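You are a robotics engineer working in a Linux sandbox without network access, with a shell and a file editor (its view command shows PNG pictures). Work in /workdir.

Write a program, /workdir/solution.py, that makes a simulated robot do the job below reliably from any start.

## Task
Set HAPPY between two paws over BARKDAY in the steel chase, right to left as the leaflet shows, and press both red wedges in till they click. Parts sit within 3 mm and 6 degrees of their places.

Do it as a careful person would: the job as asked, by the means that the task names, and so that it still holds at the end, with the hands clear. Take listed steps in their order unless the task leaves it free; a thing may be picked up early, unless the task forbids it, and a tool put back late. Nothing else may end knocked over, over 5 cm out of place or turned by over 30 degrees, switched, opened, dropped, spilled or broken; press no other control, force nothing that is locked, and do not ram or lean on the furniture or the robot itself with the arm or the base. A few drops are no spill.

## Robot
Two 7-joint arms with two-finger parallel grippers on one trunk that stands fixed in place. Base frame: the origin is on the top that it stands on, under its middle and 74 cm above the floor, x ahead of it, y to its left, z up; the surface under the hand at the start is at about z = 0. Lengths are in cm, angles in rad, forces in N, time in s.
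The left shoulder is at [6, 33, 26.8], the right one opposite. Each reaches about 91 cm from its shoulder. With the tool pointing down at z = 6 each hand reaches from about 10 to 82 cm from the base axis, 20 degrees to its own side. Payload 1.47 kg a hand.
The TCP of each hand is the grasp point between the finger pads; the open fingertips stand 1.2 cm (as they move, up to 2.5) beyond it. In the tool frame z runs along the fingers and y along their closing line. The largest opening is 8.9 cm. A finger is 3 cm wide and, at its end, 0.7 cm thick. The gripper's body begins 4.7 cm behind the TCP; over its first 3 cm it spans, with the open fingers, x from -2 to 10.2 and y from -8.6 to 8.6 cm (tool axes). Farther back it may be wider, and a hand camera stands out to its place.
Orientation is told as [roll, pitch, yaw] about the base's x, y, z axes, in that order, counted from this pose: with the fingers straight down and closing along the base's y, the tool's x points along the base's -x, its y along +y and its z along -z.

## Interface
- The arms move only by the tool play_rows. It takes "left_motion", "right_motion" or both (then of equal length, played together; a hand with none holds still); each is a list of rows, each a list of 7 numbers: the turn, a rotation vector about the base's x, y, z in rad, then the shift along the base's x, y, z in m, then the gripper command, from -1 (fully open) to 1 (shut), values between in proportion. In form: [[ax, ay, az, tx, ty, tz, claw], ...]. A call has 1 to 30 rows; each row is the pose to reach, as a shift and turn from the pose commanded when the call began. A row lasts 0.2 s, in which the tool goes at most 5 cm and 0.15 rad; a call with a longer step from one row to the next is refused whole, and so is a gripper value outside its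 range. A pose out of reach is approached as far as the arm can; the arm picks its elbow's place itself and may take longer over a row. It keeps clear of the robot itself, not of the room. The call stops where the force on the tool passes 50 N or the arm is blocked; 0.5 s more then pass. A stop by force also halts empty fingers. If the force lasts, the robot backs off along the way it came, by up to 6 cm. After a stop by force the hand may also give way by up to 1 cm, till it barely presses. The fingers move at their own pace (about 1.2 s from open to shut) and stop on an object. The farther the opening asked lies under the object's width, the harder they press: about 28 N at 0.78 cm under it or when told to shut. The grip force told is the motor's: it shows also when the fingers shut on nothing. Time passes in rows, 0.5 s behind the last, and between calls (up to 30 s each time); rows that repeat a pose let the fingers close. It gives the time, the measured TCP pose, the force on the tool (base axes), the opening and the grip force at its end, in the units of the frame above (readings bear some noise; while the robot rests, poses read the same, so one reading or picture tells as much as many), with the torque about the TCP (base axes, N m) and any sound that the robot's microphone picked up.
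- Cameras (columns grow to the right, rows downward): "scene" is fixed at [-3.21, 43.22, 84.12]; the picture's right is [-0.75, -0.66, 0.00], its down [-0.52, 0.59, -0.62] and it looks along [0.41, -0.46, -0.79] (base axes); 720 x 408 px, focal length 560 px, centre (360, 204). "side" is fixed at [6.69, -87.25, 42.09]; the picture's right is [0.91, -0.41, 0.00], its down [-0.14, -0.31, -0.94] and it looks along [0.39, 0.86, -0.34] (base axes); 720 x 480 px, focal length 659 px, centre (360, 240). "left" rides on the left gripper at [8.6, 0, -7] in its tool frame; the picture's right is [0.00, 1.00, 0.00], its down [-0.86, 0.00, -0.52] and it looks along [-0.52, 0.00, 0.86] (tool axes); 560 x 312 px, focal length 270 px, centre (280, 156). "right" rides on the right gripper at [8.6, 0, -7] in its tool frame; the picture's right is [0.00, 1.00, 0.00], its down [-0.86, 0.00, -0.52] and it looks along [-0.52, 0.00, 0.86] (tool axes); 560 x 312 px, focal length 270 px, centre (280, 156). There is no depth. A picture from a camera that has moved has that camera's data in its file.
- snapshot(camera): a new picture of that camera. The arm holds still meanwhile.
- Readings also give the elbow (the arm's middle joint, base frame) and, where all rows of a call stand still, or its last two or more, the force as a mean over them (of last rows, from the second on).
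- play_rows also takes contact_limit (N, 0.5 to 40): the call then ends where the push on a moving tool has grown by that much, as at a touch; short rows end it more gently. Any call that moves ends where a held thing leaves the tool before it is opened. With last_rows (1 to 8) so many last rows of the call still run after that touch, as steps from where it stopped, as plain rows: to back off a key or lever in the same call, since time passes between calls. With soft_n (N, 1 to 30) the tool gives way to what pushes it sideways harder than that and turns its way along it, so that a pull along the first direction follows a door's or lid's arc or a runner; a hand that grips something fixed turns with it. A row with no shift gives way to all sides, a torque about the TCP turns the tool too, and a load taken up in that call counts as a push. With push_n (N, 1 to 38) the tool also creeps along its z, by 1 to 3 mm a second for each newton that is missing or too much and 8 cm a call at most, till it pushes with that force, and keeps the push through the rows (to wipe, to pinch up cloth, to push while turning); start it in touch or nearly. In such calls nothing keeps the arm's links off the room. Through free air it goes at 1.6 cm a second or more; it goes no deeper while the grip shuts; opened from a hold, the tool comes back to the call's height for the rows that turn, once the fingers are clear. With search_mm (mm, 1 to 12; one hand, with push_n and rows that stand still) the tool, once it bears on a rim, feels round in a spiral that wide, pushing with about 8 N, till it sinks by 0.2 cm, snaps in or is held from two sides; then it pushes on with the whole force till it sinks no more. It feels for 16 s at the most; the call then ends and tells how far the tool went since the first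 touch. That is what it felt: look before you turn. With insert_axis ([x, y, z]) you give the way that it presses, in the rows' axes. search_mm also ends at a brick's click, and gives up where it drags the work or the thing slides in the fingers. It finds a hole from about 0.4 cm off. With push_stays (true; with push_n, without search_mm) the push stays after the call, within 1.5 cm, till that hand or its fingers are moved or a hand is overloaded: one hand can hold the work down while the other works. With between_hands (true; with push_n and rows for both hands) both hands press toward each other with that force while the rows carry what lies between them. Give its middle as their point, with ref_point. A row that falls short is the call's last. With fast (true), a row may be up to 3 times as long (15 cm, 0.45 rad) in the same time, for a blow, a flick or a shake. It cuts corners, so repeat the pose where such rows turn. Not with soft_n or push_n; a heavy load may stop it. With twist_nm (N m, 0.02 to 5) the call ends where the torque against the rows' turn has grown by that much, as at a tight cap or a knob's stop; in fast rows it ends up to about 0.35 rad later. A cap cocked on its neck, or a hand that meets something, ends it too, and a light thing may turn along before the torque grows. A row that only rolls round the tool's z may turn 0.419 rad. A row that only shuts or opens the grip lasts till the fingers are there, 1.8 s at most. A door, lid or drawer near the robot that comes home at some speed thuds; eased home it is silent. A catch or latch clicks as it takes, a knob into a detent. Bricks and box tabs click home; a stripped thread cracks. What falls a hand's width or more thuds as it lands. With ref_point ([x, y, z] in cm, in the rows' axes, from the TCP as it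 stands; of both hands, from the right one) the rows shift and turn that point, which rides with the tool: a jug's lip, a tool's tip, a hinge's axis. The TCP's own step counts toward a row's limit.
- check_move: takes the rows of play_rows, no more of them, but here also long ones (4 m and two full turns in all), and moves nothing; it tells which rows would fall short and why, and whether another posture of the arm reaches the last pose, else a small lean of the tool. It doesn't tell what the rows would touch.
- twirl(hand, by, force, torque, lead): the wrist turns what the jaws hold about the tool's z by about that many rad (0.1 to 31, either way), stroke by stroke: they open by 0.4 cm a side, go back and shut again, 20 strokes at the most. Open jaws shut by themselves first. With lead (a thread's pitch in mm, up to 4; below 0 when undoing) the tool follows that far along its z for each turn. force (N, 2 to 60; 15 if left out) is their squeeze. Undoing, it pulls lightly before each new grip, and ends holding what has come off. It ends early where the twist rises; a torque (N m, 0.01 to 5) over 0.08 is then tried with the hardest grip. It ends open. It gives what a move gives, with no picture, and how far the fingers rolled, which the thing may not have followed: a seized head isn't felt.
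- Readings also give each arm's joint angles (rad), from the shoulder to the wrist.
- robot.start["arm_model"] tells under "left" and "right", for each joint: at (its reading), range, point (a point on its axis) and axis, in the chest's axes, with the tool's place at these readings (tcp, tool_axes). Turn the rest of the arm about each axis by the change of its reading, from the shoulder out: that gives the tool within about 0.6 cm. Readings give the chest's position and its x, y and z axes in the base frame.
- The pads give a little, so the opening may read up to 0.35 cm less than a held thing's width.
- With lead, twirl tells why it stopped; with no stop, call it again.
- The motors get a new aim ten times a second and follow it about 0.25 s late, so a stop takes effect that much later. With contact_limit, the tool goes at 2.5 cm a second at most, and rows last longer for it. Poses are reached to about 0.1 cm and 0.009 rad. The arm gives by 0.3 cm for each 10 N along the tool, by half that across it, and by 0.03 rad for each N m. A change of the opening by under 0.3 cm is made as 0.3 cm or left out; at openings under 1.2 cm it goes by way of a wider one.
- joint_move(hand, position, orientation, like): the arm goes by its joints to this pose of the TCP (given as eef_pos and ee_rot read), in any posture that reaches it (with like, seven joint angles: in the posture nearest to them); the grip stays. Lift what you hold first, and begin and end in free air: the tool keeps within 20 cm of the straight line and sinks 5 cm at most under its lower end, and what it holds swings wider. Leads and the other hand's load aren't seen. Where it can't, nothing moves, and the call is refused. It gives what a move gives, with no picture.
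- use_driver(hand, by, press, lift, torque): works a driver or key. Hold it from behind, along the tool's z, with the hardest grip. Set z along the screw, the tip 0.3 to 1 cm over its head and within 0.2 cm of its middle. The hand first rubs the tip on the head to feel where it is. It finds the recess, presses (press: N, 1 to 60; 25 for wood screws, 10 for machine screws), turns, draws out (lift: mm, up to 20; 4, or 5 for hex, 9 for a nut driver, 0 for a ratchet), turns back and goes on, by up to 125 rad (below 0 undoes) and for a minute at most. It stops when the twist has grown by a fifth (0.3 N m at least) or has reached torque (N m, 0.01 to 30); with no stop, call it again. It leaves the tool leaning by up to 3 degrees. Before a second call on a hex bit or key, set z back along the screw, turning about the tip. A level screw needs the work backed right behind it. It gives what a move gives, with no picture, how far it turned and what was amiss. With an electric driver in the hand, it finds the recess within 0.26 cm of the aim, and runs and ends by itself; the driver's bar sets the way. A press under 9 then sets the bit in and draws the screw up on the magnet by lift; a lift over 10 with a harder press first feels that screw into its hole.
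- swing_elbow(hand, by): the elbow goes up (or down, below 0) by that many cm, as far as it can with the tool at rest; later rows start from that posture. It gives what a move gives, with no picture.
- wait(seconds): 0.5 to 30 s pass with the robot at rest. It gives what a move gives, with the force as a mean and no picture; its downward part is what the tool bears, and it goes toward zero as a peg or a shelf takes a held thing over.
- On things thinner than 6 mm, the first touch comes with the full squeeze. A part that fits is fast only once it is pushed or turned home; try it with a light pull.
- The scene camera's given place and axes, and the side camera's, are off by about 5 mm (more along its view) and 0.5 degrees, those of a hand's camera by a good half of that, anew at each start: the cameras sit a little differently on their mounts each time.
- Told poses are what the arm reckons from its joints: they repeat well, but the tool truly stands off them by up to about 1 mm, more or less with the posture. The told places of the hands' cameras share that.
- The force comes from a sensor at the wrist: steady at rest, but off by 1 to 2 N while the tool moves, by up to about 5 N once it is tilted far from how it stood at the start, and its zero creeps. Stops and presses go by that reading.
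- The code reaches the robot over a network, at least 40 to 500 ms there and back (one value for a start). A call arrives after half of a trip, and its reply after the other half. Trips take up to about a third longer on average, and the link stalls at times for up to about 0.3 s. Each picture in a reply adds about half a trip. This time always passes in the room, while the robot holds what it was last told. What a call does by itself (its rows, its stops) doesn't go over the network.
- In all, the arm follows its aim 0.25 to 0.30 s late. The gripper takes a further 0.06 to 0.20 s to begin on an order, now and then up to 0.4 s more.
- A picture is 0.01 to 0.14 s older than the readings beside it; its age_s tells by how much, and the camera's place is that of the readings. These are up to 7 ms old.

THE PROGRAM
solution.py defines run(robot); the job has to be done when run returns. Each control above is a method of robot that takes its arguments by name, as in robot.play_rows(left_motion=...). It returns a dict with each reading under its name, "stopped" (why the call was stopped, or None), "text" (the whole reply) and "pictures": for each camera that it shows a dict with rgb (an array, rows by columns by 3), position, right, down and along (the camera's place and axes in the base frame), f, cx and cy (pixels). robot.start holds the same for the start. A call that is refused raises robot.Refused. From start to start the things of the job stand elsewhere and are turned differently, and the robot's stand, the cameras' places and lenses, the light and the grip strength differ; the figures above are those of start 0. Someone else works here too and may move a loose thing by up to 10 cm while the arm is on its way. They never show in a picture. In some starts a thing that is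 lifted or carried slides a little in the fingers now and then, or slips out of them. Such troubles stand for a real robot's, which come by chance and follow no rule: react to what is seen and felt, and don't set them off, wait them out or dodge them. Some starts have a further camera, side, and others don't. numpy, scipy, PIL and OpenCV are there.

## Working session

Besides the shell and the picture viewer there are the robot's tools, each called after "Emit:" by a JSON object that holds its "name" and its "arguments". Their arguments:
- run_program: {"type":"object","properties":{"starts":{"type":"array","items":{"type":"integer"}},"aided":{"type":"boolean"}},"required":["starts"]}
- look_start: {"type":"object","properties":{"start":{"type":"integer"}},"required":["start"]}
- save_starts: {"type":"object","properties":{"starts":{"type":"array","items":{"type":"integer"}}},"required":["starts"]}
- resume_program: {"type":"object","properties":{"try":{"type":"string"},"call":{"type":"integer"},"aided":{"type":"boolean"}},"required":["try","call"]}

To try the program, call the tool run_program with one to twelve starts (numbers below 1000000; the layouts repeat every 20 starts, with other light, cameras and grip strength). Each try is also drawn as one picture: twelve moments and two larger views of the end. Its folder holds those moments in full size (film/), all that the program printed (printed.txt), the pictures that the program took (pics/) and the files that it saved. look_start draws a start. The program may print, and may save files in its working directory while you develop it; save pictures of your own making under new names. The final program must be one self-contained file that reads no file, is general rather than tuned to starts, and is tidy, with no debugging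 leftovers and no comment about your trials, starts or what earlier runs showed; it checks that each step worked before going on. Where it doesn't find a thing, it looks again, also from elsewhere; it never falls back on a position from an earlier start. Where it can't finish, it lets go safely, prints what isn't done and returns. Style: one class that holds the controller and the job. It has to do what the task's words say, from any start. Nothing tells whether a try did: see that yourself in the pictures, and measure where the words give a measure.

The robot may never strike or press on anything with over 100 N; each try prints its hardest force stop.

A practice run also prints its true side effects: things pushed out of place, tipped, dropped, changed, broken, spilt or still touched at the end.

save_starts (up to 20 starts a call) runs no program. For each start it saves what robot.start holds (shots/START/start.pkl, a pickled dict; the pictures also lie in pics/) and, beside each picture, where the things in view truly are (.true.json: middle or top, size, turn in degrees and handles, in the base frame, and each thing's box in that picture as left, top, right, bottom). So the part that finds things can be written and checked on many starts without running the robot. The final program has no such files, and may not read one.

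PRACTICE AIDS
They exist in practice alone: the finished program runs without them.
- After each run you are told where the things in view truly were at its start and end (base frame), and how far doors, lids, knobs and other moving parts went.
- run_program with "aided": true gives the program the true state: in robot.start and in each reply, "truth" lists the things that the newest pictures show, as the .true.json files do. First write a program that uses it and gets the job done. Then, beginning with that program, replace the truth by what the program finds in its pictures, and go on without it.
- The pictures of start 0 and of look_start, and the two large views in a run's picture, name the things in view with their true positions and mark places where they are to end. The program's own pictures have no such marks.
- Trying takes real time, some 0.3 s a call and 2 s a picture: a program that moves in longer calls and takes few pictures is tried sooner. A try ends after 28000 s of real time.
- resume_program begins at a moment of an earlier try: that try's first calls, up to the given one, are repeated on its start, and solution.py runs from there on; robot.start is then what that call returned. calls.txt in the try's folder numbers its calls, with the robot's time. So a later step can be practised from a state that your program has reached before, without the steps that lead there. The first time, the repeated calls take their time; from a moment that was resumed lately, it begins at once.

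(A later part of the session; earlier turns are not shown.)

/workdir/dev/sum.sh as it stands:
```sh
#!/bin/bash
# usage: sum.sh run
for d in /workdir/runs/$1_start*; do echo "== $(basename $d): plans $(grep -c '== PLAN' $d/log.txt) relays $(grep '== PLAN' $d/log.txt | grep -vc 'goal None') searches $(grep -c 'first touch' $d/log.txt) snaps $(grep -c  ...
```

Emit:
{"name": "run_program", "arguments": {"starts": [72,64,67,73,70,62,65,69,71,74,76,77]}}

```text
start 72: the program ran to its end; ended at 1810 s after 854 calls; force stops 0; side effects: none; picture: runs/024_start72/film.png
truly, at the start (base frame, cm): steel type chase middle [20.4, -15.9, 0.9], turned -85.0 degrees; paw print type middle [20.1, 9.5, 3.6], turned -94.0 degrees; letter h type middle [24.2, -47.7, 3.6], turned -90.0 degrees; letter a type middle [19.8, 5.3, 3.6], turned -94.0 degrees; letter p type middle [14.4, 14.1, 3.6], turned -94.0 degrees; letter p type middle [24.3, -35.1, 3.6], turned -90.0 degrees; letter y type middle [21.0, 22.0, 3.6], turned -94.0 degrees; paw print type middle [18.4, -30.9, 3.6], turned -90.0 degrees; letter b type middle [20.4, 13.7, 3.6], turned -94.0 degrees; letter a type middle [13.8, 5.7, 3.6], turned -94.0 degrees; letter r type middle [18.3, -39.3, 3.6], turned -90.0 degrees; letter k type middle [15.0, 22.5, 3.6], turned -94.0 degrees; letter d type middle [24.4, -30.9, 3.6], turned -90.0 degrees; letter a type middle [24.3, -43.5, 3.6], turned -90.0 degrees; letter y type middle [18.3, -43.5, 3.6], turned -90.0 degrees; red locking wedge middle [14.1, 9.9, 3.5], turned -94.0 degrees
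truly, at the end (base frame, cm): steel type chase middle [20.4, -16.0, 0.9], turned -85.0 degrees; paw print type middle [23.4, -22.7, 1.9], turned -85.0 degrees; letter h type middle [23.2, -20.6, 1.9], turned -85.0 degrees; letter a type middle [23.0, -18.4, 1.9], turned -85.0 degrees; letter p type middle [22.8, -16.4, 1.9], turned -85.0 degrees; letter p type middle [22.6, -14.5, 1.9], turned -85.0 degrees; letter y type middle [22.4, -12.5, 1.9], turned -85.0 degrees; paw print type middle [22.2, -10.2, 1.9], turned -85.0 degrees; letter b type middle [18.6, -23.3, 1.9], turned -85.0 degrees; letter a type middle [18.5, -21.2, 1.9], turned -85.0 degrees; letter r type middle [18.2, -19.1, 1.9], turned -85.0 degrees; letter k type middle [18.0, -17.0, 1.9], turned -85.0 degrees; letter d type middle [17.8, -14.9, 1.9], turned -85.0 degrees; letter a type middle [17.6, -12.8, 1.9], turned -85.0 degrees; letter y type middle [17.5, -10.6, 1.9], turned -85.0 degrees; red locking wedge middle [22.1, -8.3, 1.8], turned -85.0 degrees
Setback: the views of the right camera do not agree
Setback: the fingers met something over the P
Setback: stopped in row 3 (right hand): the held thing left the tool; the commanded pose is now the measured one
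Setback: there is no clear way for the hand

start 64: the program ran to its end; ended at 1090 s after 558 calls; force stops 0; side effects: none; picture: runs/024_start64/film.png
truly, at the start (base frame, cm): steel type chase middle [22.6, -14.7, 0.9], turned 93.0 degrees; paw print type middle [24.5, 10.2, 3.6], turned -72.0 degrees; letter h type middle [29.5, -50.6, 3.6], turned -94.0 degrees; letter a type middle [25.8, 6.2, 3.6], turned -72.0 degrees; letter p type middle [17.4, 12.3, 3.6], turned -72.0 degrees; letter p type middle [30.4, -38.1, 3.6], turned -94.0 degrees; letter y type middle [20.5, 22.1, 3.6], turned -72.0 degrees; paw print type middle [24.7, -33.5, 3.6], turned -94.0 degrees; letter b type middle [23.1, 14.2, 3.6], turned -72.0 degrees; letter a type middle [20.1, 4.3, 3.6], turned -72.0 degrees; letter r type middle [24.1, -41.8, 3.6], turned -94.0 degrees; letter k type middle [14.8, 20.2, 3.6], turned -72.0 degrees; letter d type middle [30.7, -33.9, 3.6], turned -94.0 degrees; letter a type middle [29.8, -46.4, 3.6], turned -94.0 degrees; letter y type middle [23.8, -46.0, 3.6], turned -94.0 degrees; red locking wedge middle [18.8, 8.3, 3.5], turned -72.0 degrees
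truly, at the end (base frame, cm): steel type chase middle [22.6, -14.7, 0.9], turned 93.0 degrees; paw print type middle [19.9, -7.8, 1.9], turned 93.0 degrees; letter h type middle [20.0, -10.0, 1.9], turned 93.0 degrees; letter a type middle [20.1, -12.2, 1.9], turned 93.0 degrees; letter p type middle [20.2, -14.2, 1.9], turned 93.0 degrees; letter p type middle [20.3, -16.1, 1.9], turned 93.0 degrees; letter y type middle [20.4, -18.1, 1.9], turned 93.0 degrees; paw print type middle [20.5, -20.3, 1.9], turned 93.0 degrees; letter b type middle [24.7, -7.4, 1.9], turned 93.0 degrees; letter a type middle [24.8, -9.5, 1.9], turned 93.0 degrees; letter r type middle [24.9, -11.7, 1.9], turned 93.0 degrees; letter k type middle [25.0, -13.8, 1.9], turned 93.0 degrees; letter d type middle [25.1, -15.9, 1.9], turned 93.0 degrees; letter a type middle [25.2, -18.0, 1.9], turned 93.0 degrees; letter y type middle [25.3, -20.2, 1.9], turned 93.0 degrees; red locking wedge middle [20.6, -22.3, 1.8], turned 93.0 degrees

start 67: the program ran to its end; ended at 1016 s after 548 calls; force stops 0; side effects: none; picture: runs/024_start67/film.png
truly, at the start (base frame, cm): steel type chase middle [25.5, -0.6, 0.9], turned 149.0 degrees; paw print type middle [22.9, 19.4, 3.6], turned -104.0 degrees; letter h type middle [24.2, -36.0, 3.6], turned -104.0 degrees; letter a type middle [21.9, 15.4, 3.6], turned -104.0 degrees; letter p type middle [18.2, 25.0, 3.6], turned -104.0 degrees; letter p type middle [27.2, -23.7, 3.6], turned -104.0 degrees; letter y type middle [26.1, 31.6, 3.6], turned -104.0 degrees; paw print type middle [22.3, -18.2, 3.6], turned -104.0 degrees; letter b type middle [24.0, 23.5, 3.6], turned -104.0 degrees; letter a type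 middle [16.1, 16.9, 3.6], turned -104.0 degrees; letter r type middle [20.4, -26.4, 3.6], turned -104.0 degrees; letter k type middle [20.3, 33.1, 3.6], turned -104.0 degrees; letter d type middle [28.2, -19.7, 3.6], turned -104.0 degrees; letter a type middle [25.2, -31.9, 3.6], turned -104.0 degrees; letter y type middle [19.4, -30.5, 3.6], turned -104.0 degrees; red locking wedge middle [17.1, 20.9, 3.5], turned -104.0 degrees
truly, at the end (base frame, cm): steel type chase middle [25.5, -0.6, 0.9], turned 149.0 degrees; paw print type middle [18.2, 0.9, 1.9], turned 149.0 degrees; letter h type middle [20.1, -0.2, 1.9], turned 149.0 degrees; letter a type middle [22.0, -1.3, 1.9], turned 149.0 degrees; letter p type middle [23.7, -2.3, 1.9], turned 149.0 degrees; letter p type middle [25.4, -3.3, 1.9], turned 149.0 degrees; letter y type middle [27.1, -4.3, 1.9], turned 149.0 degrees; paw print type middle [29.0, -5.4, 1.9], turned 149.0 degrees; letter b type middle [20.6, 5.2, 1.9], turned 149.0 degrees; letter a type middle [22.4, 4.1, 1.9], turned 149.0 degrees; letter r type middle [24.2, 3.0, 1.9], turned 149.0 degrees; letter k type middle [26.0, 1.9, 1.9], turned 149.0 degrees; letter d type middle [27.8, 0.8, 1.9], turned 149.0 degrees; letter a type middle [29.7, -0.3, 1.9], turned 149.0 degrees; letter y type middle [31.5, -1.4, 1.9], turned 149.0 degrees; red locking wedge middle [30.7, -6.5, 1.8], turned 149.0 degrees

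start 73: the program ran to its end; ended at 816 s after 442 calls; force stops 0; side effects: none; picture: runs/024_start73/film.png
truly, at the start (base frame, cm): steel type chase middle [27.8, -20.3, 0.9], turned -81.0 degrees; paw print type middle [25.0, 6.4, 3.6], turned -56.0 degrees; letter h type middle [31.4, -55.3, 3.6], turned -72.0 degrees; letter a type middle [27.4, 3.0, 3.6], turned -56.0 degrees; letter p type middle [17.7, 6.5, 3.6], turned -56.0 degrees; letter p type middle [27.6, -43.4, 3.6], turned -72.0 degrees; letter y type middle [17.9, 16.8, 3.6], turned -56.0 degrees; paw print type middle [20.5, -41.2, 3.6], turned -72.0 degrees; letter b type middle [22.6, 9.9, 3.6], turned -56.0 degrees; letter a type middle [22.5, -0.4, 3.6], turned -56.0 degrees; letter r type middle [23.1, -49.2, 3.6], turned -72.0 degrees; letter k type middle [12.9, 13.4, 3.6], turned -56.0 degrees; letter d type middle [26.3, -39.4, 3.6], turned -72.0 degrees; letter a type middle [30.1, -51.3, 3.6], turned -72.0 degrees; letter y type middle [24.4, -53.2, 3.6], turned -72.0 degrees; red locking wedge middle [20.1, 3.0, 3.5], turned -56.0 degrees
truly, at the end (base frame, cm): steel type chase middle [27.8, -20.3, 0.9], turned -81.0 degrees; paw print type middle [31.3, -26.8, 1.9], turned -81.0 degrees; letter h type middle [31.0, -24.7, 1.9], turned -81.0 degrees; letter a type middle [30.6, -22.5, 1.9], turned -81.0 degrees; letter p type middle [30.3, -20.5, 1.9], turned -81.0 degrees; letter p type middle [30.0, -18.6, 1.9], turned -81.0 degrees; letter y type middle [29.7, -16.7, 1.9], turned -81.0 degrees; paw print type middle [29.3, -14.5, 1.9], turned -81.0 degrees; letter b type middle [26.6, -27.7, 1.9], turned -81.0 degrees; letter a type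 middle [26.3, -25.7, 1.9], turned -81.0 degrees; letter r type middle [26.0, -23.6, 1.9], turned -81.0 degrees; letter k type middle [25.6, -21.5, 1.9], turned -81.0 degrees; letter d type middle [25.3, -19.4, 1.9], turned -81.0 degrees; letter a type middle [25.0, -17.3, 1.9], turned -81.0 degrees; letter y type middle [24.6, -15.1, 1.9], turned -81.0 degrees; red locking wedge middle [29.0, -12.5, 1.8], turned -81.0 degrees

start 70: the program ran to its end; ended at 748 s after 443 calls; force stops 0; side effects: none; picture: runs/024_start70/film.png
truly, at the start (base frame, cm): steel type chase middle [32.3, -4.6, 0.9], turned 144.0 degrees; paw print type middle [37.1, 17.2, 3.6], turned -79.0 degrees; letter h type middle [41.0, -36.2, 3.6], turned -80.0 degrees; letter a type middle [37.9, 13.1, 3.6], turned -79.0 degrees; letter p type middle [30.5, 20.2, 3.6], turned -79.0 degrees; letter p type middle [38.8, -23.8, 3.6], turned -80.0 degrees; letter y type middle [34.8, 29.6, 3.6], turned -79.0 degrees; paw print type middle [32.1, -20.7, 3.6], turned -80.0 degrees; letter b type middle [36.4, 21.3, 3.6], turned -79.0 degrees; letter a type middle [32.0, 11.9, 3.6], turned -79.0 degrees; letter r type middle [33.6, -29.0, 3.6], turned -80.0 degrees; letter k type middle [28.9, 28.4, 3.6], turned -79.0 degrees; letter d type middle [38.0, -19.6, 3.6], turned -80.0 degrees; letter a type middle [40.3, -32.0, 3.6], turned -80.0 degrees; letter y type middle [34.4, -33.1, 3.6], turned -80.0 degrees; red locking wedge middle [31.3, 16.1, 3.5], turned -79.0 degrees
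truly, at the end (base frame, cm): steel type chase middle [32.3, -4.6, 0.9], turned 144.0 degrees; paw print type middle [25.2, -2.5, 1.9], turned 144.0 degrees; letter h type middle [27.0, -3.7, 1.9], turned 144.0 degrees; letter a type middle [28.7, -5.0, 1.9], turned 144.0 degrees; letter p type middle [30.4, -6.2, 1.9], turned 144.0 degrees; letter p type middle [31.9, -7.3, 1.9], turned 144.0 degrees; letter y type middle [33.5, -8.5, 1.9], turned 144.0 degrees; paw print type middle [35.3, -9.8, 1.9], turned 144.0 degrees; letter b type middle [27.8, 1.5, 1.9], turned 144.0 degrees; letter a type middle [29.6, 0.3, 1.9], turned 144.0 degrees; letter r type middle [31.3, -0.9, 1.9], turned 144.0 degrees; letter k type middle [33.0, -2.2, 1.9], turned 144.0 degrees; letter d type middle [34.7, -3.4, 1.9], turned 144.0 degrees; letter a type middle [36.5, -4.7, 1.9], turned 144.0 degrees; letter y type middle [38.2, -5.9, 1.9], turned 144.0 degrees; red locking wedge middle [36.9, -10.9, 1.8], turned 145.0 degrees

start 62: the program ran to its end; ended at 802 s after 397 calls; force stops 0; side effects: none; picture: runs/024_start62/film.png
truly, at the start (base frame, cm): steel type chase middle [34.0, -14.4, 0.9], turned 173.0 degrees; paw print type middle [38.8, 3.9, 3.6], turned -68.0 degrees; letter h type middle [41.2, -55.2, 3.6], turned -101.0 degrees; letter a type middle [40.3, 0.0, 3.6], turned -68.0 degrees; letter p type middle [31.6, 5.5, 3.6], turned -68.0 degrees; letter p type middle [43.5, -42.8, 3.6], turned -101.0 degrees; letter y type middle [34.0, 15.5, 3.6], turned -68.0 degrees; paw print type middle [38.4, -37.6, 3.6], turned -101.0 degrees; letter b type middle [37.2, 7.8, 3.6], turned -68.0 degrees; letter a type middle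 [34.8, -2.3, 3.6], turned -68.0 degrees; letter r type middle [36.9, -45.8, 3.6], turned -101.0 degrees; letter k type middle [28.5, 13.3, 3.6], turned -68.0 degrees; letter d type middle [44.3, -38.7, 3.6], turned -101.0 degrees; letter a type middle [42.0, -51.1, 3.6], turned -101.0 degrees; letter y type middle [36.1, -50.0, 3.6], turned -101.0 degrees; red locking wedge middle [33.2, 1.6, 3.5], turned -68.0 degrees
truly, at the end (base frame, cm): steel type chase middle [34.0, -14.4, 0.9], turned 173.0 degrees; paw print type middle [26.7, -15.9, 1.9], turned 173.0 degrees; letter h type middle [28.9, -16.2, 1.9], turned 173.0 degrees; letter a type middle [31.0, -16.4, 1.9], turned 173.0 degrees; letter p type middle [33.1, -16.7, 1.9], turned 173.0 degrees; letter p type middle [34.9, -16.9, 1.9], turned 173.0 degrees; letter y type middle [36.9, -17.2, 1.9], turned 173.0 degrees; paw print type middle [39.1, -17.5, 1.9], turned 173.0 degrees; letter b type middle [27.1, -11.1, 1.9], turned 173.0 degrees; letter a type middle [29.2, -11.4, 1.9], turned 173.0 degrees; letter r type middle [31.3, -11.7, 1.9], turned 173.0 degrees; letter k type middle [33.4, -11.9, 1.9], turned 173.0 degrees; letter d type middle [35.5, -12.2, 1.9], turned 173.0 degrees; letter a type middle [37.6, -12.5, 1.9], turned 173.0 degrees; letter y type middle [39.8, -12.7, 1.9], turned 173.0 degrees; red locking wedge middle [41.1, -17.7, 1.8], turned 173.0 degrees

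start 65: the program ran to its end; ended at 844 s after 425 calls; force stops 0; side effects: none; picture: runs/024_start65/film.png
truly, at the start (base frame, cm): steel type chase middle [31.9, -13.9, 0.9], turned 53.0 degrees; paw print type middle [31.6, 9.7, 3.6], turned -91.0 degrees; letter h type middle [38.1, -49.8, 3.6], turned -92.0 degrees; letter a type middle [31.5, 5.5, 3.6], turned -91.0 degrees; letter p type middle [25.7, 14.0, 3.6], turned -91.0 degrees; letter p type middle [38.5, -37.2, 3.6], turned -92.0 degrees; letter y type middle [31.8, 22.3, 3.6], turned -91.0 degrees; paw print type middle [32.6, -32.9, 3.6], turned -92.0 degrees; letter b type middle [31.7, 13.9, 3.6], turned -91.0 degrees; letter a type middle [25.5, 5.6, 3.6], turned -91.0 degrees; letter r type middle [32.4, -41.3, 3.6], turned -92.0 degrees; letter k type middle [25.8, 22.4, 3.6], turned -91.0 degrees; letter d type middle [38.6, -33.0, 3.6], turned -92.0 degrees; letter a type middle [38.3, -45.6, 3.6], turned -92.0 degrees; letter y type middle [32.3, -45.5, 3.6], turned -92.0 degrees; red locking wedge middle [25.6, 9.8, 3.5], turned -91.0 degrees
truly, at the end (base frame, cm): steel type chase middle [31.9, -13.9, 0.9], turned 53.0 degrees; paw print type middle [34.2, -6.8, 1.9], turned 53.0 degrees; letter h type middle [32.9, -8.6, 1.9], turned 53.0 degrees; letter a type middle [31.6, -10.3, 1.9], turned 53.0 degrees; letter p type middle [30.4, -11.9, 1.9], turned 53.0 degrees; letter p type middle [29.2, -13.4, 1.9], turned 53.0 degrees; letter y type middle [28.0, -15.0, 1.9], turned 53.0 degrees; paw print type middle [26.7, -16.8, 1.9], turned 53.0 degrees; letter b type middle [38.1, -9.6, 1.9], turned 53.0 degrees; letter a type middle [36.9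, -11.3, 1.9], turned 53.0 degrees; letter r type middle [35.6, -13.0, 1.9], turned 53.0 degrees; letter k type middle [34.3, -14.6, 1.9], turned 53.0 degrees; letter d type middle [33.0, -16.4, 1.9], turned 53.0 degrees; letter a type middle [31.7, -18.1, 1.9], turned 53.0 degrees; letter y type middle [30.4, -19.8, 1.9], turned 53.0 degrees; red locking wedge middle [25.4, -18.4, 1.8], turned 53.0 degrees

start 69: the program ran to its end; ended at 743 s after 425 calls; force stops 0; side effects: none; picture: runs/024_start69/film.png
truly, at the start (base frame, cm): steel type chase middle [37.8, 0.7, 0.9], turned -91.0 degrees; paw print type middle [33.9, 23.9, 3.6], turned -92.0 degrees; letter h type middle [37.1, -37.1, 3.6], turned -114.0 degrees; letter a type middle [33.7, 19.7, 3.6], turned -92.0 degrees; letter p type middle [28.0, 28.4, 3.6], turned -92.0 degrees; letter p type middle [42.2, -25.6, 3.6], turned -114.0 degrees; letter y type middle [34.3, 36.5, 3.6], turned -92.0 degrees; paw print type middle [38.4, -19.4, 3.6], turned -114.0 degrees; letter b type middle [34.0, 28.1, 3.6], turned -92.0 degrees; letter a type middle [27.7, 20.0, 3.6], turned -92.0 degrees; letter r type middle [35.0, -27.0, 3.6], turned -114.0 degrees; letter k type middle [28.3, 36.8, 3.6], turned -92.0 degrees; letter d type middle [43.9, -21.8, 3.6], turned -114.0 degrees; letter a type middle [38.8, -33.3, 3.6], turned -114.0 degrees; letter y type middle [33.3, -30.9, 3.6], turned -114.0 degrees; red locking wedge middle [27.9, 24.2, 3.5], turned -92.0 degrees
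truly, at the end (base frame, cm): steel type chase middle [37.7, 0.7, 0.9], turned -91.0 degrees; paw print type middle [40.1, -6.3, 1.9], turned -91.0 degrees; letter h type middle [40.1, -4.1, 1.9], turned -91.0 degrees; letter a type middle [40.1, -2.0, 1.9], turned -91.0 degrees; letter p type middle [40.1, 0.1, 1.9], turned -91.0 degrees; letter p type middle [40.2, 2.0, 1.9], turned -91.0 degrees; letter y type middle [40.2, 4.0, 1.9], turned -91.0 degrees; paw print type middle [40.2, 6.2, 1.9], turned -91.0 degrees; letter b type middle [35.3, -6.4, 1.9], turned -91.0 degrees; letter a type middle [35.3, -4.3, 1.9], turned -90.0 degrees; letter r type middle [35.3, -2.2, 1.9], turned -90.0 degrees; letter k type middle [35.3, -0.1, 1.9], turned -90.0 degrees; letter d type middle [35.4, 2.0, 1.9], turned -90.0 degrees; letter a type middle [35.4, 4.2, 1.9], turned -90.0 degrees; letter y type middle [35.4, 6.3, 1.9], turned -90.0 degrees; red locking wedge middle [40.2, 8.2, 1.8], turned -91.0 degrees

start 71: the program ran to its end; ended at 741 s after 427 calls; force stops 0; side effects: none; picture: runs/024_start71/film.png
truly, at the start (base frame, cm): steel type chase middle [33.0, -12.8, 0.9], turned 149.0 degrees; paw print type middle [34.2, 10.1, 3.6], turned -74.0 degrees; letter h type middle [38.0, -46.1, 3.6], turned -78.0 degrees; letter a type middle [35.3, 6.0, 3.6], turned -74.0 degrees; letter p type middle [27.3, 12.5, 3.6], turned -74.0 degrees; letter p type middle [35.3, -33.8, 3.6], turned -78.0 degrees; letter y type middle [30.8, 22.2, 3.6], turned -74.0 degrees; paw print type middle [28.5, -31.0, 3.6], turned -78.0 degrees; letter b type middle [33.1, 14.1, 3.6], turned -74.0 degrees; letter a type middle [29.6, 4.4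, 3.6], turned -74.0 degrees; letter r type middle [30.3, -39.2, 3.6], turned -78.0 degrees; letter k type middle [25.0, 20.6, 3.6], turned -74.0 degrees; letter d type middle [34.4, -29.7, 3.6], turned -78.0 degrees; letter a type middle [37.1, -42.0, 3.6], turned -78.0 degrees; letter y type middle [31.2, -43.3, 3.6], turned -78.0 degrees; red locking wedge middle [28.4, 8.4, 3.5], turned -74.0 degrees
truly, at the end (base frame, cm): steel type chase middle [33.0, -12.8, 0.9], turned 149.0 degrees; paw print type middle [25.7, -11.2, 1.9], turned 149.0 degrees; letter h type middle [27.6, -12.3, 1.9], turned 149.0 degrees; letter a type middle [29.4, -13.5, 1.9], turned 149.0 degrees; letter p type middle [31.2, -14.5, 1.9], turned 149.0 degrees; letter p type middle [32.8, -15.5, 1.9], turned 149.0 degrees; letter y type middle [34.5, -16.6, 1.9], turned 149.0 degrees; paw print type middle [36.4, -17.7, 1.9], turned 149.0 degrees; letter b type middle [28.1, -7.0, 1.9], turned 149.0 degrees; letter a type middle [29.9, -8.1, 1.9], turned 149.0 degrees; letter r type middle [31.7, -9.2, 1.9], turned 149.0 degrees; letter k type middle [33.5, -10.3, 1.9], turned 149.0 degrees; letter d type middle [35.3, -11.4, 1.9], turned 149.0 degrees; letter a type middle [37.1, -12.5, 1.9], turned 149.0 degrees; letter y type middle [39.0, -13.6, 1.9], turned 149.0 degrees; red locking wedge middle [38.1, -18.7, 1.8], turned 149.0 degrees

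start 74: the program ran to its end; ended at 738 s after 428 calls; force stops 0; side effects: none; picture: runs/024_start74/film.png
truly, at the start (base frame, cm): steel type chase middle [30.7, 1.6, 0.9], turned 39.0 degrees; paw print type middle [33.6, 24.1, 3.6], turned -94.0 degrees; letter h type middle [37.4, -31.4, 3.6], turned -69.0 degrees; letter a type middle [33.3, 19.9, 3.6], turned -94.0 degrees; letter p type middle [27.9, 28.7, 3.6], turned -94.0 degrees; letter p type middle [32.8, -19.7, 3.6], turned -69.0 degrees; letter y type middle [34.5, 36.6, 3.6], turned -94.0 degrees; paw print type middle [25.6, -18.0, 3.6], turned -69.0 degrees; letter b type middle [33.9, 28.3, 3.6], turned -94.0 degrees; letter a type middle [27.3, 20.3, 3.6], turned -94.0 degrees; letter r type middle [28.7, -25.8, 3.6], turned -69.0 degrees; letter k type middle [28.5, 37.1, 3.6], turned -94.0 degrees; letter d type middle [31.2, -15.8, 3.6], turned -69.0 degrees; letter a type middle [35.8, -27.5, 3.6], turned -69.0 degrees; letter y type middle [30.2, -29.7, 3.6], turned -69.0 degrees; red locking wedge middle [27.6, 24.5, 3.5], turned -94.0 degrees
truly, at the end (base frame, cm): steel type chase middle [30.7, 1.6, 0.9], turned 40.0 degrees; paw print type middle [34.6, 7.9, 1.9], turned 40.0 degrees; letter h type middle [32.9, 6.5, 1.9], turned 40.0 degrees; letter a type middle [31.3, 5.2, 1.9], turned 40.0 degrees; letter p type middle [29.7, 3.9, 1.9], turned 40.0 degrees; letter p type middle [28.2, 2.6, 1.9], turned 40.0 degrees; letter y type middle [26.7, 1.4, 1.9], turned 40.0 degrees; paw print type middle [25.0, 0.0, 1.9], turned 40.0 degrees; letter b type middle [37.8, 4.3, 1.9], turned 40.0 degrees; letter a type middle [36.2, 3.0, 1.9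], turned 40.0 degrees; letter r type middle [34.5, 1.6, 1.9], turned 40.0 degrees; letter k type middle [32.9, 0.3, 1.9], turned 40.0 degrees; letter d type middle [31.3, -1.0, 1.9], turned 40.0 degrees; letter a type middle [29.6, -2.4, 1.9], turned 40.0 degrees; letter y type middle [28.0, -3.8, 1.9], turned 40.0 degrees; red locking wedge middle [23.5, -1.3, 1.8], turned 40.0 degrees

start 76: the program ran to its end; ended at 722 s after 420 calls; force stops 0; side effects: none; picture: runs/024_start76/film.png
truly, at the start (base frame, cm): steel type chase middle [33.2, -0.3, 0.9], turned 24.0 degrees; paw print type middle [36.1, 26.2, 3.6], turned -85.0 degrees; letter h type middle [38.7, -33.1, 3.6], turned -71.0 degrees; letter a type middle [36.5, 22.0, 3.6], turned -85.0 degrees; letter p type middle [29.8, 29.8, 3.6], turned -85.0 degrees; letter p type middle [34.6, -21.2, 3.6], turned -71.0 degrees; letter y type middle [35.1, 38.7, 3.6], turned -85.0 degrees; paw print type middle [27.5, -19.2, 3.6], turned -71.0 degrees; letter b type middle [35.8, 30.4, 3.6], turned -85.0 degrees; letter a type middle [30.5, 21.5, 3.6], turned -85.0 degrees; letter r type middle [30.3, -27.1, 3.6], turned -71.0 degrees; letter k type middle [29.1, 38.2, 3.6], turned -85.0 degrees; letter d type middle [33.2, -17.2, 3.6], turned -71.0 degrees; letter a type middle [37.3, -29.2, 3.6], turned -71.0 degrees; letter y type middle [31.6, -31.1, 3.6], turned -71.0 degrees; red locking wedge middle [30.2, 25.7, 3.5], turned -85.0 degrees
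truly, at the end (base frame, cm): steel type chase middle [33.2, -0.3, 0.9], turned 24.0 degrees; paw print type middle [38.6, 4.8, 1.9], turned 24.0 degrees; letter h type middle [36.6, 3.9, 1.9], turned 24.0 degrees; letter a type middle [34.7, 3.0, 1.9], turned 24.0 degrees; letter p type middle [32.8, 2.2, 1.9], turned 24.0 degrees; letter p type middle [31.0, 1.4, 1.9], turned 24.0 degrees; letter y type middle [29.2, 0.6, 1.9], turned 24.0 degrees; paw print type middle [27.2, -0.3, 1.9], turned 24.0 degrees; letter b type middle [40.7, 0.5, 1.9], turned 24.0 degrees; letter a type middle [38.8, -0.4, 1.9], turned 24.0 degrees; letter r type middle [36.9, -1.2, 1.9], turned 24.0 degrees; letter k type middle [35.0, -2.1, 1.9], turned 24.0 degrees; letter d type middle [33.0, -3.0, 1.9], turned 24.0 degrees; letter a type middle [31.1, -3.9, 1.9], turned 24.0 degrees; letter y type middle [29.1, -4.7, 1.9], turned 24.0 degrees; red locking wedge middle [25.4, -1.1, 1.8], turned 25.0 degrees

start 77: the program ran to its end; ended at 780 s after 401 calls; force stops 0; side effects: none; picture: runs/024_start77/film.png
truly, at the start (base frame, cm): steel type chase middle [31.5, -17.3, 0.9], turned -99.0 degrees; paw print type middle [33.1, 3.6, 3.6], turned -113.0 degrees; letter h type middle [33.4, -54.1, 3.6], turned -103.0 degrees; letter a type middle [31.4, -0.3, 3.6], turned -113.0 degrees; letter p type middle [29.2, 9.8, 3.6], turned -113.0 degrees; letter p type middle [36.2, -41.8, 3.6], turned -103.0 degrees; letter y type middle [38.1, 15.1, 3.6], turned -113.0 degrees; paw print type middle [31.3, -36.4, 3.6], turned -103.0 degrees; letter b type middle [34.7, 7.4, 3.6], turned -113.0 degrees; letter a type middle [25.9, 2.1, 3.6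], turned -113.0 degrees; letter r type middle [29.4, -44.6, 3.6], turned -103.0 degrees; letter k type middle [32.6, 17.5, 3.6], turned -113.0 degrees; letter d type middle [37.1, -37.7, 3.6], turned -103.0 degrees; letter a type middle [34.4, -50.0, 3.6], turned -103.0 degrees; letter y type middle [28.5, -48.7, 3.6], turned -103.0 degrees; red locking wedge middle [27.6, 6.0, 3.5], turned -113.0 degrees
truly, at the end (base frame, cm): steel type chase middle [31.5, -17.3, 0.9], turned -99.0 degrees; paw print type middle [32.8, -24.6, 1.9], turned -99.0 degrees; letter h type middle [33.1, -22.5, 1.9], turned -99.0 degrees; letter a type middle [33.5, -20.3, 1.9], turned -99.0 degrees; letter p type middle [33.8, -18.3, 1.9], turned -99.0 degrees; letter p type middle [34.0, -16.4, 1.9], turned -99.0 degrees; letter y type middle [34.3, -14.4, 1.9], turned -99.0 degrees; paw print type middle [34.7, -12.3, 1.9], turned -99.0 degrees; letter b type middle [28.0, -24.1, 1.9], turned -99.0 degrees; letter a type middle [28.4, -22.0, 1.9], turned -99.0 degrees; letter r type middle [28.7, -19.9, 1.9], turned -99.0 degrees; letter k type middle [29.0, -17.8, 1.9], turned -99.0 degrees; letter d type middle [29.3, -15.7, 1.9], turned -99.0 degrees; letter a type middle [29.7, -13.6, 1.9], turned -99.0 degrees; letter y type middle [30.0, -11.5, 1.9], turned -99.0 degrees; red locking wedge middle [35.0, -10.3, 1.8], turned -99.0 degrees
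```

```bash
cd /workdir; dev/sum.sh 024 12; grep -n '^!!' runs/024_start72/log.txt
```

```text
== 024_start62: plans 16 relays 0 searches 0 snaps 2
== 024_start64: plans 23 relays 7 searches 0 snaps 2
== 024_start65: plans 16 relays 0 searches 1 snaps 2
== 024_start67: plans 24 relays 8 searches 0 snaps 2
== 024_start69: plans 16 relays 0 searches 0 snaps 2
== 024_start70: plans 16 relays 0 searches 1 snaps 2
== 024_start71: plans 16 relays 0 searches 0 snaps 2
== 024_start72: plans 29 relays 13 searches 0 snaps 2
72:!! Setback: the views of the right camera do not agree
254:!! Setback: the fingers met something over the P
608:!! Setback: stopped in row 3 (right hand): the held thing left the tool; the commanded pose is now the measured one
791:!! Setback: there is no clear way for the hand
== 024_start73: plans 18 relays 2 searches 0 snaps 2
== 024_start74: plans 16 relays 0 searches 0 snaps 2
== 024_start76: plans 16 relays 0 searches 0 snaps 2
== 024_start77: plans 16 relays 0 searches 0 snaps 2
72:!! Setback: the views of the right camera do not agree
254:!! Setback: the fingers met something over the P
608:!! Setback: stopped in row 3 (right hand): the held thing left the tool; the commanded pose is now the measured one
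791:!! Setback: there is no clear way for the hand
```

View /workdir/runs/024_start72/film.png

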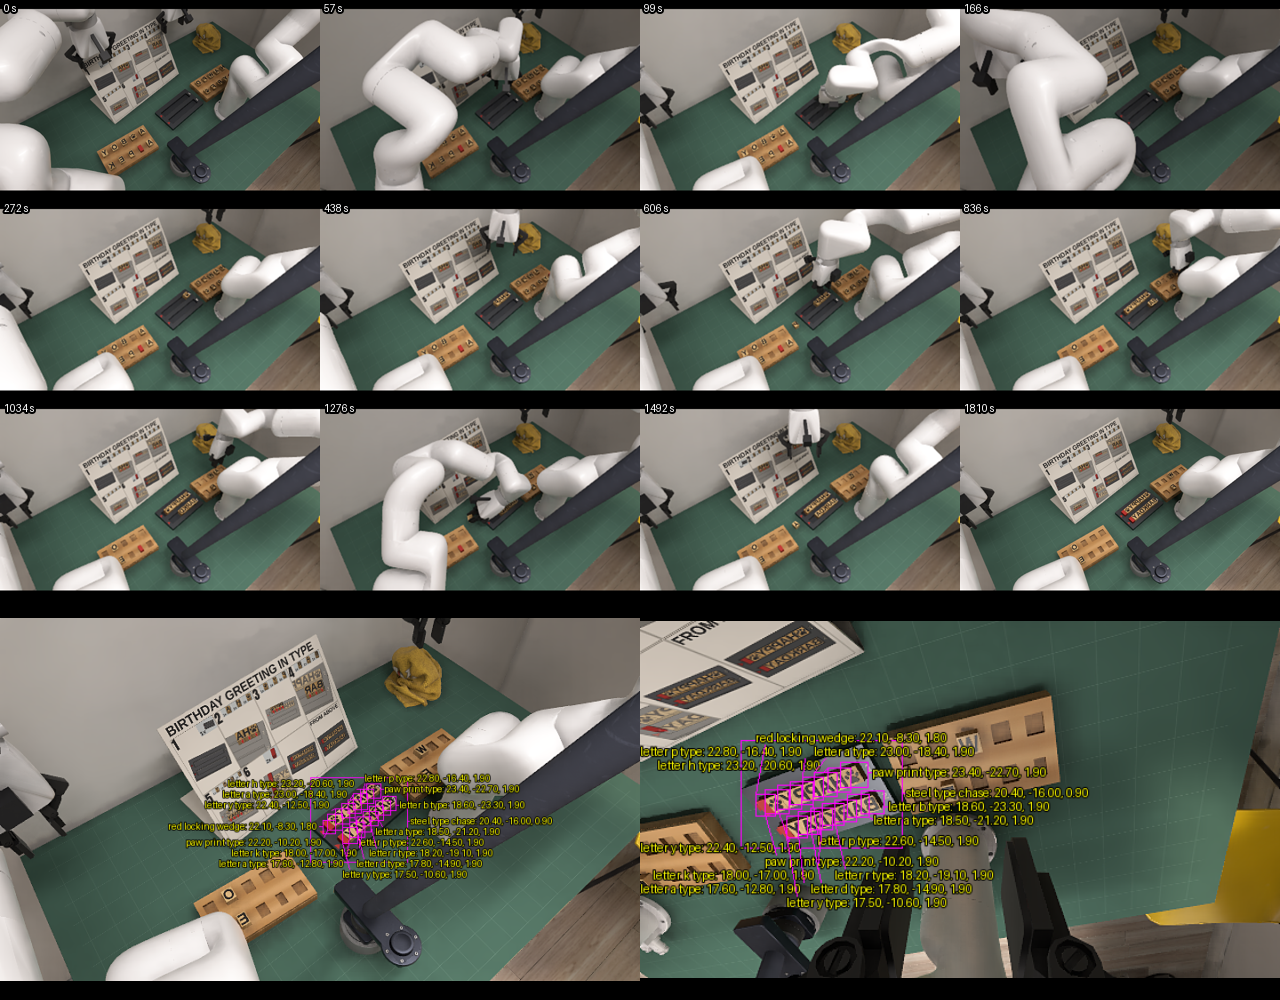

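```bash
cd /workdir; sed -n '20,125p' runs/024_start72/log.txt | cut -c1-210
```

```text
#23 PIC 003 left get_bearings>calibrate>view_of
   chase [ 0.02  0.1   0.12 -0.82]
#25 60.6 l get_bearings>calibrate>view_of [ 26.48 -19.31   9.43] [0.   0.31 0.31] F [0.5, 0.6, 0.7] op 4.0 j3 -0.7 
#26 PIC 004 left get_bearings>calibrate>view_of
   chase [ 0.01  0.18  0.12 -0.1 ]
#28 64.8 l get_bearings>calibrate>view_of [ 22.04 -10.3   18.44] [-0.    0.31  1.31] F [0.2, 0.1, -0.9] op 4.0 j3 -0.9 
#29 PIC 005 left get_bearings>calibrate>view_of
   chase [-0.09  0.06  0.15  0.05]
#31 69.3 l get_bearings>calibrate>view_of [ 16.44 -17.05   9.41] [-0.    0.31  2.41] F [-0.4, 0.2, -0.6] op 4.0 j3 -0.8 
#32 PIC 006 left get_bearings>calibrate>view_of
   chase [-0.17 -0.02  0.13 -0.02]
#34 73.9 l get_bearings>calibrate>view_of [ 19.2  -16.26  17.58] [ 0.   -0.   -2.87] F [0.2, -0.2, 0.3] op 4.0 j3 -0.9 
#35 PIC 007 left get_bearings>calibrate>view_of
   chase [-0.02 -0.15  0.14 -0.12]
#37 78.2 l get_bearings>calibrate>view_of [ 18.92 -14.13  10.89] [-0.   -0.   -1.87] F [0.2, 0.3, 0.3] op 4.0 j3 -1.1 
#38 PIC 008 left get_bearings>calibrate>view_of
   chase [ 0.08 -0.11  0.15 -0.01]
   chase [0.02 0.   0.   0.05]
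   chase [-0.01 -0.    0.   -0.01]
   chase [ 0.03 -0.01  0.    0.03]
   chase [-0.    0.    0.    0.03]
   chase [-0.01 -0.01  0.   -0.04]
   chase [ 0.01  0.    0.   -0.09]
   mount True [ 0.14 -0.01  0.13]
#40 84.7 l use>park>travel [30.74 36.76 33.99] [ 0.   -0.   -2.99] F [0.2, 0.2, 0.3] op 4.0 j3 -0.6 
#41 87.3 l use>park>reset_posture [30.74 36.76 34.  ] [-0.   -0.   -2.99] F [0.1, 0.3, 0.1] op 4.0 j3 -0.2 
#42 89.2 r get_bearings>calibrate>set_opening [ 30.72 -36.75  33.94] [-0.    0.    2.99] F [0.0, 0.2, 0.1] op 4.04 j3 -0.2 
#44 94.2 r get_bearings>calibrate>view_of [20.95 -9.97 16.4 ] [-0.    0.31  1.47] F [-0.3, 0.1, -0.2] op 4.04 j3 1.1 
#45 PIC 009 right get_bearings>calibrate>view_of
   chase [0.01 0.15 0.59 0.03]
#47 99.1 r get_bearings>calibrate>view_of [ 16.29 -17.23   9.44] [0.   0.3  2.47] F [-0.2, 0.1, 0.1] op 4.04 j3 0.6 
#48 PIC 010 right get_bearings>calibrate>view_of
   chase [-0.22 -0.02  0.57  0.08]
#50 103.7 r get_bearings>calibrate>view_of [ 19.85 -16.06  19.43] [ 0.   -0.   -2.81] F [-0.2, 0.3, 0.0] op 4.04 j3 -0.1 
#51 PIC 011 right get_bearings>calibrate>view_of
   chase [-0.08  0.04  0.53 -0.2 ]
#53 108.1 r get_bearings>calibrate>view_of [ 19.55 -14.17  10.88] [ 0.   -0.   -1.71] F [-0.2, 0.2, 0.2] op 4.04 j3 -0.3 
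#54 PIC 012 right get_bearings>calibrate>view_of
   chase [-0.05 -0.24  0.5   0.04]
#56 112.8 r get_bearings>calibrate>view_of [ 24.86 -19.67  16.52] [ 0.    0.31 -0.71] F [-0.4, 0.3, 0.2] op 4.04 j3 -0.9 
#57 PIC 013 right get_bearings>calibrate>view_of
   chase [ 0.21 -0.03  0.57  0.11]
#59 117.4 r get_bearings>calibrate>view_of [ 23.98 -19.94  10.94] [-0.    0.    0.28] F [-0.4, 0.1, -0.1] op 4.04 j3 -0.9 
#60 PIC 014 right get_bearings>calibrate>view_of
   chase [ 0.07 -0.07  0.51  0.01]
   chase [ 0.11  0.06  0.   -0.03]
   chase [0.   0.   0.   0.03]
   chase [ 0.01 -0.01  0.   -0.01]
   chase [ 0.07  0.    0.   -0.06]
   chase [-0.01 -0.    0.   -0.02]
   chase [-0.01 -0.01  0.   -0.02]
   mount False [0. 0. 0.]
!! Setback: the views of the right camera do not agree
#61 120.3 r get_bearings>survey>set_opening [ 23.99 -19.95  10.93] [-0.    0.    0.28] F [-0.3, 0.1, 0.0] op 8.84 j3 -0.9 
#63 123.9 r compose>get_bearings>survey [ 28.01 -12.99  38.04] [-0.    0.35  0.  ] F [-0.5, 0.3, 0.2] op 8.84 j3 -0.8 
#64 PIC 015 right compose>get_bearings>survey
#66 130.7 r use>park>travel [ 29.42 -31.75  35.2 ] [ 0.    0.1  -2.39] F [-0.3, 0.4, 0.0] op 8.84 j3 -0.3 
#67 134.0 r use>park>travel [ 30.08 -39.53  34.01] [-0.    0.    2.88] F [-0.3, 0.2, -0.1] op 8.84 j3 -0.3 
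#68 135.3 r use>park>reset_posture [ 30.11 -39.49  34.05] [-0.    0.    2.88] F [-0.1, 0.3, -0.4] op 8.84 j3 -0.2 
#69 137.2 l get_bearings>survey>set_opening [30.74 36.66 33.99] [-0.    0.   -2.99] F [0.4, 0.2, 0.0] op 8.84 j3 -0.2 
#71 143.6 l compose>get_bearings>survey [28.77 19.87 36.81] [-0.    0.25  0.91] F [0.2, 0.1, -0.7] op 8.84 j3 -0.5 
#72 146.7 l compose>get_bearings>survey [27.98 12.98 38.  ] [0.   0.35 0.  ] F [0.7, 0.8, 0.7] op 8.84 j3 -0.7 
#73 PIC 016 left compose>get_bearings>survey
#74 151.1 l get_bearings>survey>set_opening [27.98 13.   37.99] [0.   0.35 0.  ] F [0.8, 1.0, 0.4] op 8.84 j3 -0.7 
#76 157.4 l compose>get_bearings>survey [28.93 19.33 37.98] [0.   0.35 2.68] F [0.2, -0.2, -0.8] op 8.84 j3 0.0 
#77 163.2 l compose>get_bearings>survey [29.97 25.6  37.99] [ 0.01  0.35 -0.86] F [1.1, 0.8, 1.5] op 8.84 j3 0.7 
#78 164.7 l compose>get_bearings>survey [30.06 26.   38.01] [ 0.    0.35 -0.7 ] F [0.9, 1.0, 1.4] op 8.84 j3 0.7 
#79 PIC 017 left compose>get_bearings>survey
#81 171.7 l use>park>travel [30.7  36.51 34.11] [ 0.    0.01 -2.95] F [0.5, 0.5, 0.4] op 8.84 j3 -0.1 
#82 173.0 l use>park>travel [30.67 36.69 33.99] [ 0.01  0.   -2.99] F [0.6, 0.5, -0.1] op 8.84 j3 -0.1 
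#83 174.1 r get_bearings>survey>set_opening [ 30.11 -39.49  34.05] [-0.    0.    2.88] F [-0.1, 0.4, -0.1] op 8.84 j3 -0.2 
#85 180.4 r compose>get_bearings>survey [ 30.   -26.04  37.95] [0.   0.35 0.7 ] F [-0.6, 0.4, 0.1] op 8.84 j3 0.7 
#86 PIC 018 right compose>get_bearings>survey
   survey [ 20.5  -16.17   0.   -84.  ] [array([ 17.5 ,  13.83,   0.  , -93.  ]), array([ 21.5 , -39.83,   0.  , -90.  ])]
#87 185.8 r get_bearings>calibrate>set_opening [ 30.03 -26.05  38.04] [0.   0.35 0.7 ] F [-0.2, 0.2, 0.1] op 3.96 j3 0.7 
#89 189.5 r get_bearings>calibrate>view_of [ 21.13 -10.18  16.43] [0.   0.31 1.46] F [-0.4, 0.4, -0.1] op 3.96 j3 1.1 
#90 PIC 019 right get_bearings>calibrate>view_of
   chase [-0.12  0.03  0.61 -0.66]
#92 194.4 r get_bearings>calibrate>view_of [ 16.34 -17.19   9.45] [-0.    0.31  2.46] F [-0.1, 0.4, 0.1] op 3.96 j3 0.6 
#93 PIC 020 right get_bearings>calibrate>view_of
   chase [-0.2  -0.03  0.56  0.12]
#95 199.1 r get_bearings>calibrate>view_of [ 19.78 -16.12  19.48] [-0.    0.   -2.82] F [-0.4, 0.7, 0.1] op 3.96 j3 -0.0 
#96 PIC 021 right get_bearings>calibrate>view_of
   chase [-0.11  0.05  0.51 -0.2 ]
#98 203.6 r get_bearings>calibrate>view_of [ 19.51 -14.07  10.91] [ 0.   -0.   -1.72] F [-0.5, 0.5, 0.1] op 3.96 j3 -0.3 
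#99 PIC 022 right get_bearings>calibrate>view_of
   chase [-0.03 -0.23  0.51  0.11]
#101 208.2 r get_bearings>calibrate>view_of [ 24.86 -19.73  16.46] [ 0.    0.31 -0.72] F [-0.6, 0.5, -0.1] op 3.96 j3 -0.9 
#102 PIC 023 right get_bearings>calibrate>view_of
   chase [ 0.21 -0.03  0.56 -0.05]
#104 212.9 r get_bearings>calibrate>view_of [ 24.03 -19.96  10.91] [0.   0.01 0.28] F [-0.4, 0.4, 0.1] op 3.96 j3 -0.9 
#105 PIC 024 right get_bearings>calibrate>view_of
   chase [ 0.1  -0.08  0.52  0.13]
   chase [ 0.07  0.04  0.   -0.09]
   chase [0.01 0.   0.   0.01]
   chase [-0.01 -0.01  0.   -0.04]
   chase [ 0.04  0.    0.   -0.03]
   chase [-0.02  0.02  0.   -0.11]
   chase [-0.01 -0.01  0.    0.  ]
   mount True [ 0.09 -0.11  0.55]
#107 220.4 r take_stock>read_case>view_of [ 28.37 -38.05  18.32] [-0.01 -0.   -2.37] F [-0.3, 0.5, 0.5] op 3.96 j3 -0.6 
#108 223.4 r take_stock>read_case>view_of [ 20.17 -39.86  20.54] [ 0.    0.   -3.14] F [-0.5, 0.2, 0.3] op 3.96 j3 -0.4 
#109 PIC 025 right take_stock>read_case>view_of
   read Y:0.94/1.00 D:0.93/1.00 A:0.93/1.00 H:0.92/1.00 paw:0.91/1.00 F:0.91/1.00 R:0.91/1.00 wedge:0.90/1.00 W:0.89/0.98 P:0.88/1.00
#111 227.2 r use>park>travel [ 30.14 -39.52  34.03] [ 0.   -0.01  2.87] F [-0.4, 0.6, 0.2] op 3.96 j3 -0.3 
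#113 231.1 l take_stock>read_case>view_of [16.22 13.96 20.57] [-0.    0.    3.09] F [1.0, 0.7, 0.1] op 8.84 j3 0.5 
```

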